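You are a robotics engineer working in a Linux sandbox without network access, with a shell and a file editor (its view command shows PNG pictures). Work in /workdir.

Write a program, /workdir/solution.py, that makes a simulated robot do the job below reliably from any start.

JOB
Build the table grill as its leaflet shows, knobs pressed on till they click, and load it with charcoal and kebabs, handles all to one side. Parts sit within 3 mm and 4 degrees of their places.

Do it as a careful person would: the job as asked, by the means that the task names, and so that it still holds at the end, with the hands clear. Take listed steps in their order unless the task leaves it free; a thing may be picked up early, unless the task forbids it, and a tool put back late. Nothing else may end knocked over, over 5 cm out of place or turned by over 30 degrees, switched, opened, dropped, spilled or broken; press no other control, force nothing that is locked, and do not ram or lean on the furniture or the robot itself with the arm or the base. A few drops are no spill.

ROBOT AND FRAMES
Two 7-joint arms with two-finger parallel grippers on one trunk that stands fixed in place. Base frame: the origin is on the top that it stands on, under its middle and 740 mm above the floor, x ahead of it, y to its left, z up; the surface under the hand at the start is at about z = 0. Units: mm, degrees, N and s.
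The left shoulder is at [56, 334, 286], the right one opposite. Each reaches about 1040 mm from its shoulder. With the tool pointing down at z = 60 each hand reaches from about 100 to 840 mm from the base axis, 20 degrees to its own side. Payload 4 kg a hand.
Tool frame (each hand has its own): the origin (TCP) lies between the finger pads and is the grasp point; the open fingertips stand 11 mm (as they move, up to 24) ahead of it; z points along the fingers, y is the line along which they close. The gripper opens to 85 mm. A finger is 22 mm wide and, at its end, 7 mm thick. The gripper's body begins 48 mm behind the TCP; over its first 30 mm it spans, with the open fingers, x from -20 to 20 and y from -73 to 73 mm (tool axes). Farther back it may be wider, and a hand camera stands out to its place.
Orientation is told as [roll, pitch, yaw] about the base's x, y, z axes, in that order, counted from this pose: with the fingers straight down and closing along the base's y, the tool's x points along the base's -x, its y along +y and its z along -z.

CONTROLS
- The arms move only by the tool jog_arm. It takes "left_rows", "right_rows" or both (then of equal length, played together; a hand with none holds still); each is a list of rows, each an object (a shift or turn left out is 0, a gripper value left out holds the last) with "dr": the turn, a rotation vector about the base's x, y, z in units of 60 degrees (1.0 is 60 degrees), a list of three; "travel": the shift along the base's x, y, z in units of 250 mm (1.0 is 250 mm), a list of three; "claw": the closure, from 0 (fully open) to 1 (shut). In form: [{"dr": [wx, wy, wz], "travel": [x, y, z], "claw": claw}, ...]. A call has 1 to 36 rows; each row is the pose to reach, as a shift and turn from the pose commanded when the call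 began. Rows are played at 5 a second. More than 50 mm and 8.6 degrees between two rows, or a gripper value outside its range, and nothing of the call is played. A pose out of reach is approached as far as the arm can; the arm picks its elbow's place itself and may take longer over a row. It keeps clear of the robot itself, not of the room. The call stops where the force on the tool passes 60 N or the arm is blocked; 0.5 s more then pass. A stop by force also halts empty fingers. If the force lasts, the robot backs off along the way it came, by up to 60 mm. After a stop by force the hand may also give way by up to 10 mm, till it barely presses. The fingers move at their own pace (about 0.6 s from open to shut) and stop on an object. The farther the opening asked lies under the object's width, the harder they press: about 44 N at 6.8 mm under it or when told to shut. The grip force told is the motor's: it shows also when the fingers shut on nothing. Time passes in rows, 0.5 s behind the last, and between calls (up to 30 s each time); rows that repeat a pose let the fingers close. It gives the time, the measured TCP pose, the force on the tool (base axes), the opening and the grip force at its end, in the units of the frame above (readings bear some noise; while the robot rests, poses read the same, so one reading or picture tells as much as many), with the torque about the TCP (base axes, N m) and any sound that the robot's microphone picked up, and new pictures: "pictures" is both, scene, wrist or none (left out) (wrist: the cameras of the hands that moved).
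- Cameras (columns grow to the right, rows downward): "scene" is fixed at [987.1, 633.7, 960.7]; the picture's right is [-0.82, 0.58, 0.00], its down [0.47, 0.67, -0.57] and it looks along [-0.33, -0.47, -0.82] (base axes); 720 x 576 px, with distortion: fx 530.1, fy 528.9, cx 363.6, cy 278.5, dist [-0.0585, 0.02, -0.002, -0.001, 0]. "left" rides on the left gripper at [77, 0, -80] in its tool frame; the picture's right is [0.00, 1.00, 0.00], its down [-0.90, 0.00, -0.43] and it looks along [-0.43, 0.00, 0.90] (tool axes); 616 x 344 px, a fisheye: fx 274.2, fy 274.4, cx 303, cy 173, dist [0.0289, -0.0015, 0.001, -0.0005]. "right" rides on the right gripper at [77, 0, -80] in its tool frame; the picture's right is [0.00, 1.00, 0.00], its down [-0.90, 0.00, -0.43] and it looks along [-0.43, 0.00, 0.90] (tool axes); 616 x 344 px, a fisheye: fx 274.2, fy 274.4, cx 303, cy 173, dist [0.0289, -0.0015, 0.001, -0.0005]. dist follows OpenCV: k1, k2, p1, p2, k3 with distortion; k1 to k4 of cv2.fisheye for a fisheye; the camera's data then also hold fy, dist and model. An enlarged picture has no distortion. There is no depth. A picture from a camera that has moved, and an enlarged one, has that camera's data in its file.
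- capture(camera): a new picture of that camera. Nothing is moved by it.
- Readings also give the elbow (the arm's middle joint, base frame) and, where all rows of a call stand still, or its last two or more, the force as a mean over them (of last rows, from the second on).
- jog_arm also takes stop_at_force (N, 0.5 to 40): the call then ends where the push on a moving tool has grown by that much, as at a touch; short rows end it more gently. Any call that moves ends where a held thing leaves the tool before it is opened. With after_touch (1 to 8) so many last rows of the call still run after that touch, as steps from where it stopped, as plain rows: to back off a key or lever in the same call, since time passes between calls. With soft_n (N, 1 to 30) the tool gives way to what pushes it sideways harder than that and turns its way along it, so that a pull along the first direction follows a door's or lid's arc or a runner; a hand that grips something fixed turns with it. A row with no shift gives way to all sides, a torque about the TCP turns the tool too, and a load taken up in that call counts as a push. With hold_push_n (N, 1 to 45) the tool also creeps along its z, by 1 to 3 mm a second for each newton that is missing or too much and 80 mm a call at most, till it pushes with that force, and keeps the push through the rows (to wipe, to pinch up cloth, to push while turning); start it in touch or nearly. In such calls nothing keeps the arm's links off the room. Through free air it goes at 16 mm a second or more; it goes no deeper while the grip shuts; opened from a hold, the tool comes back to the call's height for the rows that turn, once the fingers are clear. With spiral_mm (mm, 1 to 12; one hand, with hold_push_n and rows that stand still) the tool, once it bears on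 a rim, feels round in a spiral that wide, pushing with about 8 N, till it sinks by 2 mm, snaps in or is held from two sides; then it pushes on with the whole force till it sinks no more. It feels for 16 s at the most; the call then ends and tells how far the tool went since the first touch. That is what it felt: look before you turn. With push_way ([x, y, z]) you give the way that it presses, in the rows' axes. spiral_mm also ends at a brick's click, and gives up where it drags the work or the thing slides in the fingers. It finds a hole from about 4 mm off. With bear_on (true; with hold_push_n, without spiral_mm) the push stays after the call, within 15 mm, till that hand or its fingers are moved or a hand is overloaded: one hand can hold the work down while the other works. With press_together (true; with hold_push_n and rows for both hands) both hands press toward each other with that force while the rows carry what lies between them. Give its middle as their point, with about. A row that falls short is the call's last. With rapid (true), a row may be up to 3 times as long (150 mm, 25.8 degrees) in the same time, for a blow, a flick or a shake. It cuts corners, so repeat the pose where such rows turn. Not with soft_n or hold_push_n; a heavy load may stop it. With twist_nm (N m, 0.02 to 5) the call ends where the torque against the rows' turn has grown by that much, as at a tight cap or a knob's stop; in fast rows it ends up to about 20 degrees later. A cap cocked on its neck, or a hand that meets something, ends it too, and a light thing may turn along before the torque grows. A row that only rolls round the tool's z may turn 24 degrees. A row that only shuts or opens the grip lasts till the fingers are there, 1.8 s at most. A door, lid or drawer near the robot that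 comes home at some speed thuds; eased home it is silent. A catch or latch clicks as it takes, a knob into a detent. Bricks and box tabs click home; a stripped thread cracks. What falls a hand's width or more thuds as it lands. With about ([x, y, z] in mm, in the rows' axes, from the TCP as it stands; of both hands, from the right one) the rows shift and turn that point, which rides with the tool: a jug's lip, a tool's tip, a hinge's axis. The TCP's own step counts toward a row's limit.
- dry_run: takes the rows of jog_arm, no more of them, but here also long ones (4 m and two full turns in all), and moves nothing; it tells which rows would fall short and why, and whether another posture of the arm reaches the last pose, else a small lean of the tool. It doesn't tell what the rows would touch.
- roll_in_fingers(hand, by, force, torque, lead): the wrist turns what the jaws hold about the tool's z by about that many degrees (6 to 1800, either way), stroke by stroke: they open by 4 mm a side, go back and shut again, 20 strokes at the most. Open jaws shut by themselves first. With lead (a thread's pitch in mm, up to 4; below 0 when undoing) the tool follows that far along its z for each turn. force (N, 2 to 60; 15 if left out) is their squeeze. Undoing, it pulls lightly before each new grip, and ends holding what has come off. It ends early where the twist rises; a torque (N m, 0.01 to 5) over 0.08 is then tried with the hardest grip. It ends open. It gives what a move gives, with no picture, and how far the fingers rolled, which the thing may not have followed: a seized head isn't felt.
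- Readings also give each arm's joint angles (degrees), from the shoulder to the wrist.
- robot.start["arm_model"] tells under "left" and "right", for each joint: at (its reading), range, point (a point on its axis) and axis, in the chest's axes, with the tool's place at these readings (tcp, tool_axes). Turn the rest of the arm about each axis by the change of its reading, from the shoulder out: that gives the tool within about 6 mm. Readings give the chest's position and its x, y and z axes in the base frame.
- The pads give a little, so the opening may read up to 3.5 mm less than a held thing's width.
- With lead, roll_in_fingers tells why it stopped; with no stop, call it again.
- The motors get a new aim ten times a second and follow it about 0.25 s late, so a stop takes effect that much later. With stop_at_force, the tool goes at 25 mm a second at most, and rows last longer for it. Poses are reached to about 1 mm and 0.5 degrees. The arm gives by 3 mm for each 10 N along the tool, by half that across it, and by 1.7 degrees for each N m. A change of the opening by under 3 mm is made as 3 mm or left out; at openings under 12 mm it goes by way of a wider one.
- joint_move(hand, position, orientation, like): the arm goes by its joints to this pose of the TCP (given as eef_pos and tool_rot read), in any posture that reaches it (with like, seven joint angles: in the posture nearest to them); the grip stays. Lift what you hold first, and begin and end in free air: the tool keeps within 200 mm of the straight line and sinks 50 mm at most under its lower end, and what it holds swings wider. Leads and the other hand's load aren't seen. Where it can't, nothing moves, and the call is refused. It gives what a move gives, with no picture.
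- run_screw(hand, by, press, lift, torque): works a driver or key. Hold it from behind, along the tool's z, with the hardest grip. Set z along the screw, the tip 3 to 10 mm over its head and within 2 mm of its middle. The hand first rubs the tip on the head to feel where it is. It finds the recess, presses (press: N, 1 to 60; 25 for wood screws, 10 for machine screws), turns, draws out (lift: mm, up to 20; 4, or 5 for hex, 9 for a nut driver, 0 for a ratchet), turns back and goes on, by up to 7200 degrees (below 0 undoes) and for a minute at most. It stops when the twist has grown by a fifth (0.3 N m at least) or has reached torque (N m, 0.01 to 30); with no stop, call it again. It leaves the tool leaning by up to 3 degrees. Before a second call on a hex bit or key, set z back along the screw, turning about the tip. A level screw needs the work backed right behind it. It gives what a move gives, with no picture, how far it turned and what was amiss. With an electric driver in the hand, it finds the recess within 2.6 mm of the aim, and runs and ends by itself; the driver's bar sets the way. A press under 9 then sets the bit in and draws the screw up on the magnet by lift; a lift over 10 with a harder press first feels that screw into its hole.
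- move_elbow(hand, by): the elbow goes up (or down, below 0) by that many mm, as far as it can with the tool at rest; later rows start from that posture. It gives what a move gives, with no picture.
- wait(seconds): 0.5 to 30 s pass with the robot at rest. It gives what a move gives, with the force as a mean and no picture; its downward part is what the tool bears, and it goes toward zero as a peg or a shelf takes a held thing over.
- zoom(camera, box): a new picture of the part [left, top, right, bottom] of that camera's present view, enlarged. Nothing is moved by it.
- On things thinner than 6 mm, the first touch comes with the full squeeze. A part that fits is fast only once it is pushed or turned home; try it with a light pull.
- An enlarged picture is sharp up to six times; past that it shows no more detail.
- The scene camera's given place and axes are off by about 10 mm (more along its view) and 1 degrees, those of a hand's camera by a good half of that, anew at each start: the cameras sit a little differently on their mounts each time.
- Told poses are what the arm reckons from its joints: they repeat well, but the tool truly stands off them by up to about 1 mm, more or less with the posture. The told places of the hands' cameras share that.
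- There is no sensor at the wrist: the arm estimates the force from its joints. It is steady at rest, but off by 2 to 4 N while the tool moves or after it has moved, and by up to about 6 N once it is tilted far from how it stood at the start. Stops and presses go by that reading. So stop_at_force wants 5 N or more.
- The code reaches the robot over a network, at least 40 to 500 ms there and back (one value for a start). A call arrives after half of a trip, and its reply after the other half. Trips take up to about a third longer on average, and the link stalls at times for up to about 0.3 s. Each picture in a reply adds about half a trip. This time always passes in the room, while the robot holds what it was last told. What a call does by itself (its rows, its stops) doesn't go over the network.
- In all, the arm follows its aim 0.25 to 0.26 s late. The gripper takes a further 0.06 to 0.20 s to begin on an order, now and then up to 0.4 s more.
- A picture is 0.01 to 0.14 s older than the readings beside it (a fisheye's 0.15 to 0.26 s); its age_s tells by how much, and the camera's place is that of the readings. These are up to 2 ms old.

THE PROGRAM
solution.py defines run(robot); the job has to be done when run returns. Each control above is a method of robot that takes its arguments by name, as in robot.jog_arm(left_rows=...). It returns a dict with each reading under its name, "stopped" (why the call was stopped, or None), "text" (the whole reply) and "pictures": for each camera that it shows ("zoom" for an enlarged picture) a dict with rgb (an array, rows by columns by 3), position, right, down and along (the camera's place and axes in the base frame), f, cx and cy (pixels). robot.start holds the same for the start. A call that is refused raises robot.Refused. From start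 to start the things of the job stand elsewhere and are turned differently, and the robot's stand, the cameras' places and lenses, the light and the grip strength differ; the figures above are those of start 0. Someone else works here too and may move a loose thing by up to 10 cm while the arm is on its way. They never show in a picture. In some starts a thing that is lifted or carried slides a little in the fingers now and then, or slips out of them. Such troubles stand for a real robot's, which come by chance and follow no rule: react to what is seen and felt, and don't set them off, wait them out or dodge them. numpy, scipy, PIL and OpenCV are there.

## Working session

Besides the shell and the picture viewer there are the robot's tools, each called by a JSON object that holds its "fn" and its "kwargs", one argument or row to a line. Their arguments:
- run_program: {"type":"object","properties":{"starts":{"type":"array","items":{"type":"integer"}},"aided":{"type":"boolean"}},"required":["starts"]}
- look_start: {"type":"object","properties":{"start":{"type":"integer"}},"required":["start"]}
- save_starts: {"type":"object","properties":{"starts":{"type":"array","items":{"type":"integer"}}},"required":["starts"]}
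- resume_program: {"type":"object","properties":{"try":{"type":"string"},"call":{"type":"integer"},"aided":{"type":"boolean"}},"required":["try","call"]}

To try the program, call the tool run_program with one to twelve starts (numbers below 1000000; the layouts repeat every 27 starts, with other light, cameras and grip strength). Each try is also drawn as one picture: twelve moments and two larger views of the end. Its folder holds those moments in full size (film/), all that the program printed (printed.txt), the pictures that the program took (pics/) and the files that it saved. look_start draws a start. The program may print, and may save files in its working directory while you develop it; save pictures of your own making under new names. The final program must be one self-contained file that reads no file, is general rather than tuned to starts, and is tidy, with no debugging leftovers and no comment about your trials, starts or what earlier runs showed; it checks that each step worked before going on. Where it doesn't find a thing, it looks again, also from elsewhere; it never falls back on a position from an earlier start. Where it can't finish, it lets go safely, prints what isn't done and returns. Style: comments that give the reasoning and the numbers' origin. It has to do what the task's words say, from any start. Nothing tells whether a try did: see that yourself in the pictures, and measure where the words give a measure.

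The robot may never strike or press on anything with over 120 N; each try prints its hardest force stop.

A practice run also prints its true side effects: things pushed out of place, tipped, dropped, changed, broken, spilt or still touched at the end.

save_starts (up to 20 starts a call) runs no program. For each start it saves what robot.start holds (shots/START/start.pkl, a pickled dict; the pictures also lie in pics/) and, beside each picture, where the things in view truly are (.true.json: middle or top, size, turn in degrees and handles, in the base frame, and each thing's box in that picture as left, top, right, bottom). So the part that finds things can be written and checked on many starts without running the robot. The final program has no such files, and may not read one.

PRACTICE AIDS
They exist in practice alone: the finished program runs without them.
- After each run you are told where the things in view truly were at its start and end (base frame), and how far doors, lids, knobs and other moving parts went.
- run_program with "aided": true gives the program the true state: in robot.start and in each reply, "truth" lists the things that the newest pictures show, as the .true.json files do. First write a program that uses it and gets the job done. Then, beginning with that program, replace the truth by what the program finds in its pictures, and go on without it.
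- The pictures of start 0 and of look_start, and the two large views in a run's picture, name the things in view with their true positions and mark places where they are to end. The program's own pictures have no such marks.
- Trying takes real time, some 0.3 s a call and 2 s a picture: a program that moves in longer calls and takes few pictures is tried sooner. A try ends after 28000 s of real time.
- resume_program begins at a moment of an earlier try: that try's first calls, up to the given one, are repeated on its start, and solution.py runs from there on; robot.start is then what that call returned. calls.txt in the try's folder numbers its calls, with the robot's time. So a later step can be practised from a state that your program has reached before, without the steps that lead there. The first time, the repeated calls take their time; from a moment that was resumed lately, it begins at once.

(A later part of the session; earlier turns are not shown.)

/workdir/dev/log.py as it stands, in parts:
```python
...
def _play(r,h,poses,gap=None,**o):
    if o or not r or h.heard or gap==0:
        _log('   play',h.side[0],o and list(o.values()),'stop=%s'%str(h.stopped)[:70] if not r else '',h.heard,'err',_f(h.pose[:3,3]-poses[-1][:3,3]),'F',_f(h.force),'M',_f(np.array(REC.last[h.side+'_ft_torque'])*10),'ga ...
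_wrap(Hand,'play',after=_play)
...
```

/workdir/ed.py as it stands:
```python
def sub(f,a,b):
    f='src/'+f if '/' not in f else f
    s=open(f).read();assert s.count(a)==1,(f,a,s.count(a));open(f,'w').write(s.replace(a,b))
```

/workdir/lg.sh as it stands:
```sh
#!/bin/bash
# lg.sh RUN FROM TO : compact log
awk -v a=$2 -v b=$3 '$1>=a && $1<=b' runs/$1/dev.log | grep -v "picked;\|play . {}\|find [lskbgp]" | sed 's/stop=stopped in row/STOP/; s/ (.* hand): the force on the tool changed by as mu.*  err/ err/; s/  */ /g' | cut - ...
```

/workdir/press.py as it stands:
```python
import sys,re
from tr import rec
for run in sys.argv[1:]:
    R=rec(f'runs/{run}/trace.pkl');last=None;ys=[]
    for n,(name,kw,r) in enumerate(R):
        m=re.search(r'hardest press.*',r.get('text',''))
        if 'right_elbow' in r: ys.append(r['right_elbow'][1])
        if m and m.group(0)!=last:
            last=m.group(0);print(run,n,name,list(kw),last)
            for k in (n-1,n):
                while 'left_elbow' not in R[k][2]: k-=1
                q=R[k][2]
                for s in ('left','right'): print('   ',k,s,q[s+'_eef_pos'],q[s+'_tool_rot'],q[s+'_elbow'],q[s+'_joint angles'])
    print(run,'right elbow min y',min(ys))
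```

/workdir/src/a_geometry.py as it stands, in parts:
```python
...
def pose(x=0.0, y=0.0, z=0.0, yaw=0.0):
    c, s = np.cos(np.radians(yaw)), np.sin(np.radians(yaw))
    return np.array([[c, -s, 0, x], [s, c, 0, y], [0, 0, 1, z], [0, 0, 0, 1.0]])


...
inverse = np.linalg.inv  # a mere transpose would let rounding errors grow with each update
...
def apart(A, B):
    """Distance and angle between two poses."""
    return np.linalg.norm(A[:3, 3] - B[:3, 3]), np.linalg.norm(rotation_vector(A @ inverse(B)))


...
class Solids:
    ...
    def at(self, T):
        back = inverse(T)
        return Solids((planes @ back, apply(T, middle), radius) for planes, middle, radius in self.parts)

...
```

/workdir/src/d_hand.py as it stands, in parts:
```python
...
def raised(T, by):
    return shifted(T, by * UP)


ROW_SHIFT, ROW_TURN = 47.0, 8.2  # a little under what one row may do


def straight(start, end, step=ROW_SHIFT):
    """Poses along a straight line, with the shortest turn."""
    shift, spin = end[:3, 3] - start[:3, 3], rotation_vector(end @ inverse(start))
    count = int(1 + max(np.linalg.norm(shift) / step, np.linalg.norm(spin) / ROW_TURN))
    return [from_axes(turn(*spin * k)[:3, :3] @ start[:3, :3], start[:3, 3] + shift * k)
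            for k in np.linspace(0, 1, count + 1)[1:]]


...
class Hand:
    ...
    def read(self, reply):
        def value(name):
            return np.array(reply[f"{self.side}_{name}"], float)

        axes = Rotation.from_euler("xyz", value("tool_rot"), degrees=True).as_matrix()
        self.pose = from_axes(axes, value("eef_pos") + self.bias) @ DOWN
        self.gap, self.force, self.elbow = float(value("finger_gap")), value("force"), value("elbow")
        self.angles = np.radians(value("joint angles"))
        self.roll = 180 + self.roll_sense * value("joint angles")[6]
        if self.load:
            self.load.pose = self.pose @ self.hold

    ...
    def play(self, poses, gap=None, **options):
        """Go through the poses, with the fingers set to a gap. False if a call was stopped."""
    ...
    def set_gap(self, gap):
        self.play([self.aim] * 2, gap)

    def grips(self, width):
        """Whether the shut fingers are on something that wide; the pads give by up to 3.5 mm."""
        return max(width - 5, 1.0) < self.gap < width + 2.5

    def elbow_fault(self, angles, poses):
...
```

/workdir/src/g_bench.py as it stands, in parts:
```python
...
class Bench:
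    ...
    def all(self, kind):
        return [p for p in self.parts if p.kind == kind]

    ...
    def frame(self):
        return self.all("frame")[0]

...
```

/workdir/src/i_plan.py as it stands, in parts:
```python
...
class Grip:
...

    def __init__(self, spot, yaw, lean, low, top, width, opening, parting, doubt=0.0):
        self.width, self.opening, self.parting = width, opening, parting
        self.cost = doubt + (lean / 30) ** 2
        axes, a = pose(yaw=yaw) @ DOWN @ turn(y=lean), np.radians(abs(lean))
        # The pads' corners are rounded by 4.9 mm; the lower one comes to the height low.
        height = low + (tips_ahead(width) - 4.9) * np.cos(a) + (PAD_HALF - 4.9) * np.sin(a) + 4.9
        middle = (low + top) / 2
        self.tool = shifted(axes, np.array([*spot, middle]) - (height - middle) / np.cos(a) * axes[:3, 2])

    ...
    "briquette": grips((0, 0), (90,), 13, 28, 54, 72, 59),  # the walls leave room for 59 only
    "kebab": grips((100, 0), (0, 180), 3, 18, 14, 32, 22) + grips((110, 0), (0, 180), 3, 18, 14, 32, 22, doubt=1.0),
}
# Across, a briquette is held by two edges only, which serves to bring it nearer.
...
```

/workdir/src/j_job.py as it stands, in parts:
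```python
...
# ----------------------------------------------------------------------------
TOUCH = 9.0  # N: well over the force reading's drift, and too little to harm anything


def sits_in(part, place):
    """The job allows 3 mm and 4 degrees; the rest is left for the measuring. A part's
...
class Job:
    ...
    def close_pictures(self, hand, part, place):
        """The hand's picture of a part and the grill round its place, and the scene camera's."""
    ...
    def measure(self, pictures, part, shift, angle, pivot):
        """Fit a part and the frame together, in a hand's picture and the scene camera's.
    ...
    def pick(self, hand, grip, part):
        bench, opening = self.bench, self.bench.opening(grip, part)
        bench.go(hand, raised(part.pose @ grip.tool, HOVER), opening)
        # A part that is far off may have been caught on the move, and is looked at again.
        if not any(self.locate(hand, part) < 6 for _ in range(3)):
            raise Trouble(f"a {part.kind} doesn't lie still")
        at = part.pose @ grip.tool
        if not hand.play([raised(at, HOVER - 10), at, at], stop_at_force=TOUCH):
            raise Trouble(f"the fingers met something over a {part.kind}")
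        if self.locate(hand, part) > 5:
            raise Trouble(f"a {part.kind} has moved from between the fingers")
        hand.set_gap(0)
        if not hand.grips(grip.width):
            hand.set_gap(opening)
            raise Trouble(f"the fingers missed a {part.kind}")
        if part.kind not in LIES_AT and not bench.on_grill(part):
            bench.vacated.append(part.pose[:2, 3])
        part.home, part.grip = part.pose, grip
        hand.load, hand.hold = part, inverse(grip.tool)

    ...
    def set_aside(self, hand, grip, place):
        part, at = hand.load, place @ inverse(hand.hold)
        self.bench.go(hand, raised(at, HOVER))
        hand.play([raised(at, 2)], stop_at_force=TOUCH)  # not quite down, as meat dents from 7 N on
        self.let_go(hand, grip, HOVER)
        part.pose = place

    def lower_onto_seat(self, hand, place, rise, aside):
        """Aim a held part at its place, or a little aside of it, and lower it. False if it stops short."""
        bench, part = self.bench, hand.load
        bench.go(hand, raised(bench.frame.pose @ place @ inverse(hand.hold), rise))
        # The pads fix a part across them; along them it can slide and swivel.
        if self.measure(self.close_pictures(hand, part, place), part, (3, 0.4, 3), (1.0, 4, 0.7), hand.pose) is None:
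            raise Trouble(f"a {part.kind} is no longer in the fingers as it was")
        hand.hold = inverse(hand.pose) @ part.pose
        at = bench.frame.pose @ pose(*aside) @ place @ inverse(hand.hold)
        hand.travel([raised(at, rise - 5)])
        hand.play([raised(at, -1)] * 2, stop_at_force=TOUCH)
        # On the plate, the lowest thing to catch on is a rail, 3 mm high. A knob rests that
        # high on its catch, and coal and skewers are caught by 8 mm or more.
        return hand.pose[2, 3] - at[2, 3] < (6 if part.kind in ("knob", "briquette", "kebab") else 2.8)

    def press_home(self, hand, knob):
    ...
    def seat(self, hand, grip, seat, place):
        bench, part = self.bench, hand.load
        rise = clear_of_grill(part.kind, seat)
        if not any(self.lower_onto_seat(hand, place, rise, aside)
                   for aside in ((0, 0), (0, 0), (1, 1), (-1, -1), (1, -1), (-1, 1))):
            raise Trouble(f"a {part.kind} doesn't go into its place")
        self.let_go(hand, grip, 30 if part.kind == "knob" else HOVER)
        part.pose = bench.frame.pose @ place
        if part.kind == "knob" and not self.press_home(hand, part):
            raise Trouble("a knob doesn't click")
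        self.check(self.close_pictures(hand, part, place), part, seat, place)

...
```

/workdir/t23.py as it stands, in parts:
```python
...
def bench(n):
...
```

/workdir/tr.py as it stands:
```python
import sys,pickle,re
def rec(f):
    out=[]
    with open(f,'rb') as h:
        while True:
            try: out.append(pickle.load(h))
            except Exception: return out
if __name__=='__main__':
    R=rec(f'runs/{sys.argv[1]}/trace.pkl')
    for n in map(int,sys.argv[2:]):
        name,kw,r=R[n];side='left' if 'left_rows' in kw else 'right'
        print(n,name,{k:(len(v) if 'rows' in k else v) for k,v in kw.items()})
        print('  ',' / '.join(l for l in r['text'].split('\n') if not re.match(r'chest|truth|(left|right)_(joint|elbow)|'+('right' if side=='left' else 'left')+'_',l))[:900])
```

```bash
cd /workdir && ./lg.sh 017_start6 245 290 170; python tr.py 017_start6 194 195 199 200 | cut -c1-620; python - <<'E'
import cv2,numpy as np
ims=[cv2.imread(f'runs/017_start6/fits/{n}_held.jpg') for n in ('0193','0203')]
cv2.imwrite('view/a.jpg',np.vstack(ims))
E
python press.py 017_start{4,5,6,7,9,10,11} | tail -40
```

```text
245 PICK knob right [623.2 -106.6 0.0 | 90.0 0.0] lean 12 w 25 cpu 79
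247 locate 0.2 [0.1 0.1 0.0] 1.00/40 across 0.93
248 play r [9.0] err [0.2 0.2 0.6] F [-0.7 -0.4 0.8] M [0.6 -1.7 0.9] gap 41.5
249 locate 0.0 [-0.0 0.0 0.0] 1.00/42 across 1.00
250 to [125.0 65.0 109.0 | -90.0 0.0]
254 measure in hand [0.8 0.1 1.0 -0.1 -0.0 -0.0] F [0.3 -0.8 -0.6] frame [0.3 0.5 -0.2 -0.0] 1.00/28 0.96/139 0.93/29 0.90/391 
256 play r [9.0] err [-0.2 0.3 2.5] F [-0.7 -2.1 2.0] M [1.8 1.4 2.9] gap 23.2
261 play r [9.0] STOP 1 err [-0.3 0.0 8.8] F [-0.8 -2.2 0.2] M [0.5 -0.8 2.0] gap 0.0
262 play r [35, [0, 0, -1]] snap err [-0.5 0.3 -1.7] F [-9.6 -13.3 34.6] M [-2.3 4.8 2.3] gap 0.0
265 measure SEATED [-0.2 -0.0 0.3 0.1 0.2 0.0] frame [-0.2 -0.3 0.3 -0.0] 1.00/40 0.93/134 1.00/42 0.88/364 
265 PICK knob right [775.1 9.7 0.0 | 180.0 0.0] lean 24 w 25 cpu 82
267 locate 1.2 [0.7 0.9 0.0] 1.00/40 across 0.93
268 play r [9.0] err [0.4 -0.3 0.3] F [1.1 -0.9 1.1] M [0.1 3.6 1.9] gap 41.5
269 locate 0.7 [-0.6 -0.3 0.0] 1.00/40 across 0.90
270 to [-125.0 65.0 109.0 | 30.0 0.0]
273 measure in hand [-1.5 0.2 1.2 -0.3 -0.1 0.0] F [2.1 -1.0 -0.7] frame [0.1 0.3 -0.3 -0.0] 0.97/36 1.00/64 1.00/25 0.87/362 
275 play r [9.0] err [0.1 0.3 2.5] F [0.2 -0.6 3.7] M [-0.7 3.1 1.8] gap 24.5
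280 play r [9.0] STOP 1 err [-0.3 0.7 10.2] F [1.7 -3.1 1.3] M [3.7 2.1 2.4] gap 0.0
281 play r [35, [0, 0, -1]] snap err [-0.3 -0.1 -1.5] F [-8.1 -7.4 35.2] M [2.8 5.0 3.2] gap 0.0
284 measure SEATED [0.1 0.1 -1.4 -0.1 -0.0 -0.0] frame [0.2 0.6 0.5 0.0] 0.94/17 0.98/48 1.00/35 0.88/338 
284 PICK briquette right [769.5 -77.2 0.0 | 68.6 0.0] lean 18 w 54 cpu 85
285 drive missed [-1.0 -1.5 -1.4]
286 locate 1.2 [1.0 -0.4 0.2] 1.00/102 across 1.00
287 play r [9.0] err [1.3 1.2 1.6] F [0.2 -1.1 -0.3] M [0.9 1.2 2.8] gap 72.8
288 locate 0.9 [-0.9 0.1 -0.0] 0.99/102 across 0.98
289 to [84.0 0.0 42.5 | 90.0 0.0]
290 ~ charcoal briquette [547.0 163.0 153.0 91.0 0.0]
194 jog_arm {'right_rows': 2}
   t: 431.9 / right_eef_pos: [482.7, 206.1, 154.9] / right_tool_rot: [0.0, -12.0, -0.1] / right_force: [0.3, -1.1, 0.0] / right_ft_torque: [0.07, 0.06, 0.21] / right_finger_gap: 24.8 / right_grasp_force: 35.6 / right joints allow a turn about the tool's z of: [320.0, -70.0]
195 jog_arm {'right_rows': 2, 'stop_at_force': 9.0}
   t: 433.5 / right_eef_pos: [482.2, 205.3, 143.4] / right_tool_rot: [-0.1, -12.0, -0.1] / right_force: [1.6, -1.8, -0.5] / right_ft_torque: [0.21, 0.34, 0.23] / right_finger_gap: 24.8 / right_grasp_force: 36.0 / right joints allow a turn about the tool's z of: [320.0, -70.0] / stopped in row 2 (right hand): the force on the tool changed by as much as was asked; the commanded pose now lies on the row's line, as far along as the tool got
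199 jog_arm {'right_rows': 2}
   t: 437.4 / right_eef_pos: [481.9, 204.6, 155.9] / right_tool_rot: [0.5, -14.5, -0.2] / right_force: [2.1, -1.1, -1.4] / right_ft_torque: [0.01, 0.39, 0.22] / right_finger_gap: 24.8 / right_grasp_force: 35.4 / right joints allow a turn about the tool's z of: [320.0, -70.0]
200 jog_arm {'right_rows': 2, 'stop_at_force': 9.0}
   t: 439.1 / right_eef_pos: [482.1, 205.9, 145.0] / right_tool_rot: [0.1, -14.8, -0.2] / right_force: [0.8, -1.4, -2.4] / right_ft_torque: [0.01, 0.12, 0.23] / right_finger_gap: 24.8 / right_grasp_force: 35.5 / right joints allow a turn about the tool's z of: [320.0, -70.0] / stopped in row 2 (right hand): the force on the tool changed by as much as was asked; the commanded pose now lies on the row's line, as far along as the tool got
017_start4 right elbow min y -338.1
017_start5 right elbow min y -336.8
017_start6 right elbow min y -335.0
017_start7 right elbow min y -366.1
017_start9 right elbow min y -365.0
017_start10 right elbow min y -366.9
017_start11 right elbow min y -343.0
```

View /workdir/view/a.jpg

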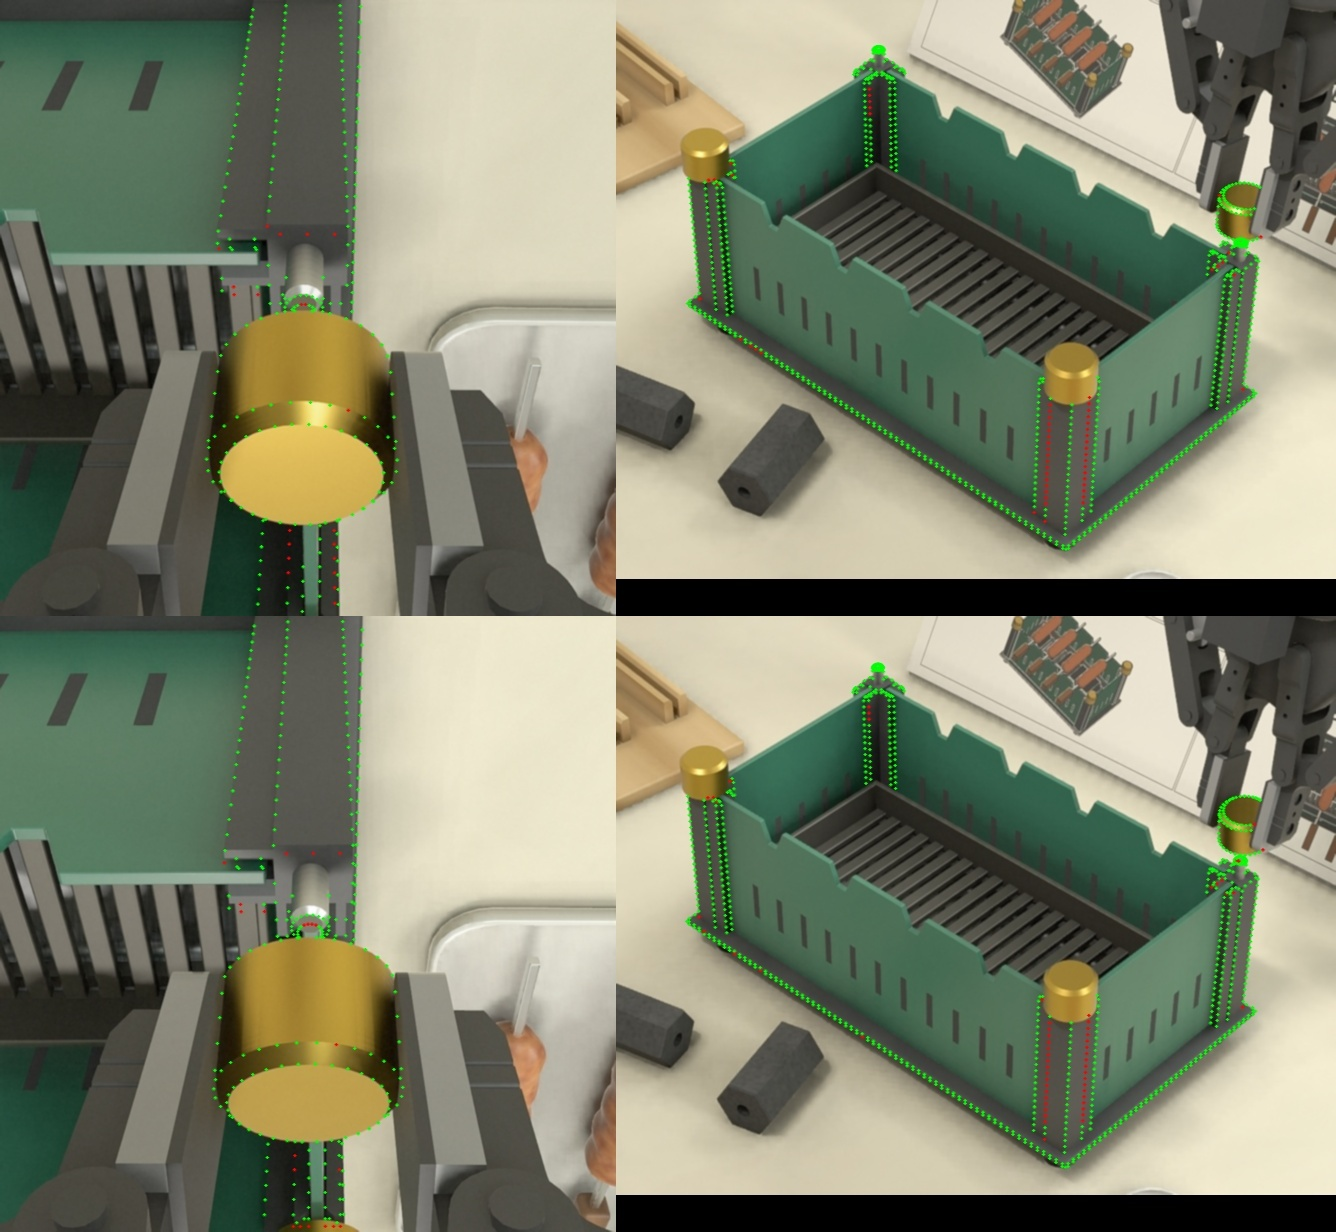

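```bash
cd /workdir && python - <<'E'
from ed import sub
sub('d_hand.py','''        self.angles = np.radians(value("joint angles"))
''','''        self.squeeze, self.angles = float(value("grasp_force")), np.radians(value("joint angles"))
''')
sub('d_hand.py','''        """Whether the shut fingers are on something that wide; the pads give by up to 3.5 mm."""
        return max(width - 5, 1.0) < self.gap < width + 2.5
''','''        """Whether the fingers press on something that wide; the pads give by up to 3.5 mm."""
        return self.squeeze > 3 and max(width - 5, 1.0) < self.gap < width + 2.5

    def feel_down(self, T):
        """Go slowly to a pose until something is met. The stop comes 0.25 s late, so the
        rows are short: the arm's give turns each mm beyond the touch into 3 N."""
        step = max(2.0, apart(self.aim, T)[0] / 33)
        return self.play([*straight(self.aim, T, step), T], stop_at_force=TOUCH)
''')
sub('d_hand.py','''ROW_SHIFT, ROW_TURN = 47.0, 8.2  # a little under what one row may do
''','''ROW_SHIFT, ROW_TURN = 47.0, 8.2  # a little under what one row may do
TOUCH = 9.0  # N: well over the force reading's drift, and too little to harm anything
''')
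sub('j_job.py','''TOUCH = 9.0  # N: well over the force reading's drift, and too little to harm anything


''','')
sub('i_plan.py','''opening, parting, doubt=0.0):
        self.width, self.opening, self.parting = width, opening, parting
''','''opening, parting, shut=0.0, doubt=0.0):
        self.width, self.opening, self.parting, self.shut = width, opening, parting, shut
''')
sub('i_plan.py','''    "kebab": grips((100, 0), (0, 180), 3, 18, 14, 32, 22) + grips((110, 0), (0, 180), 3, 18, 14, 32, 22, doubt=1.0),
''','''    # A hard grip squashes a kebab, even by its handle, so the jaws shut to just under its width.
    "kebab": [grip for x in (100, 110) for grip in grips((x, 0), (0, 180), 3, 18, 14, 32, 22, 12.5, doubt=x / 10 - 10)],
''')
sub('j_job.py','''        hand.set_gap(0)
        if not hand.grips''','''        hand.set_gap(grip.shut)
        if not hand.grips''')
sub('j_job.py','''        hand.play([raised(at, 2)], stop_at_force=TOUCH)  # not quite down, as meat dents from 7 N on
''','''        hand.feel_down(raised(at, 1))
''')
sub('j_job.py','''        if self.measure(self.close_pictures(hand, part, place), part, (3, 0.4, 3), (1.0, 4, 0.7), hand.pose) is None:
''','''        pictures = self.close_pictures(hand, part, place)
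        if all(self.measure(pictures, part, (3 * k, 0.4, 3 * k), (1.0, 4 * k, 0.7), hand.pose) is None for k in (1, 3)):
''')
sub('j_job.py','''        hand.play([raised(at, -1)] * 2, stop_at_force=TOUCH)
        # On the plate, the lowest thing to catch on is a rail, 3 mm high. A knob rests that
        # high on its catch, and coal and skewers are caught by 8 mm or more.
        return hand.pose[2, 3] - at[2, 3] < (6 if part.kind in ("knob", "briquette", "kebab") else 2.8)
''','''        for _ in range(2):  # a part that is stopped by a mouth's edge often slips in with that stop
            hand.feel_down(raised(at, -1))
            # On the plate, the lowest thing to catch on is a rail, 3 mm high. A knob rests that
            # high on its catch, and coal and skewers are caught by 8 mm or more.
            if hand.pose[2, 3] - at[2, 3] < (6 if part.kind in ("knob", "briquette", "kebab") else 2.8):
                return True
        return False
''')
sub('j_job.py','''        at = bench.frame.pose @ pose(*aside) @ place @ inverse(hand.hold)
''','''        at = bench.frame.pose @ place @ inverse(hand.hold) @ pose(*aside)
''')
sub('j_job.py','''        if not any(self.lower_onto_seat(hand, place, rise, aside)
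                   for aside in ((0, 0), (0, 0), (1, 1), (-1, -1), (1, -1), (-1, 1))):
''','''        # The aim is least sure along the tool's x, which the hand's camera sees foreshortened.
        if not any(self.lower_onto_seat(hand, place, rise, aside)
                   for aside in ((0, 0), (1.1, 0), (-1.1, 0), (0, 0), (0, 1), (0, -1))):
''')
sub('./dev/log.py',"'gap',h.gap)","'gap',h.gap,'G %.0f'%h.squeeze)")
sub('./dev/log.py',"or gap==0:","or gap in (0,12.5):")
E
python build.py dev/log.py dev/trace.py && python t27.py 3
```

```text
3 40s  | pa r1.7 | gr l1.2 | lo r1.0 r0.4 | sh r1.4 r0.3 | kn l1.4 l1.0 l1.1 r1.5 | br l1.9 l1.8 r3.1 l3.6 l4.0 | ke l1.9 l2.0 l1.4 l1.4 
      {'ey': -357, 'j6': 90, 'j7': 149, 'z': 365, 'sw': 2, 'fault': 0}
```

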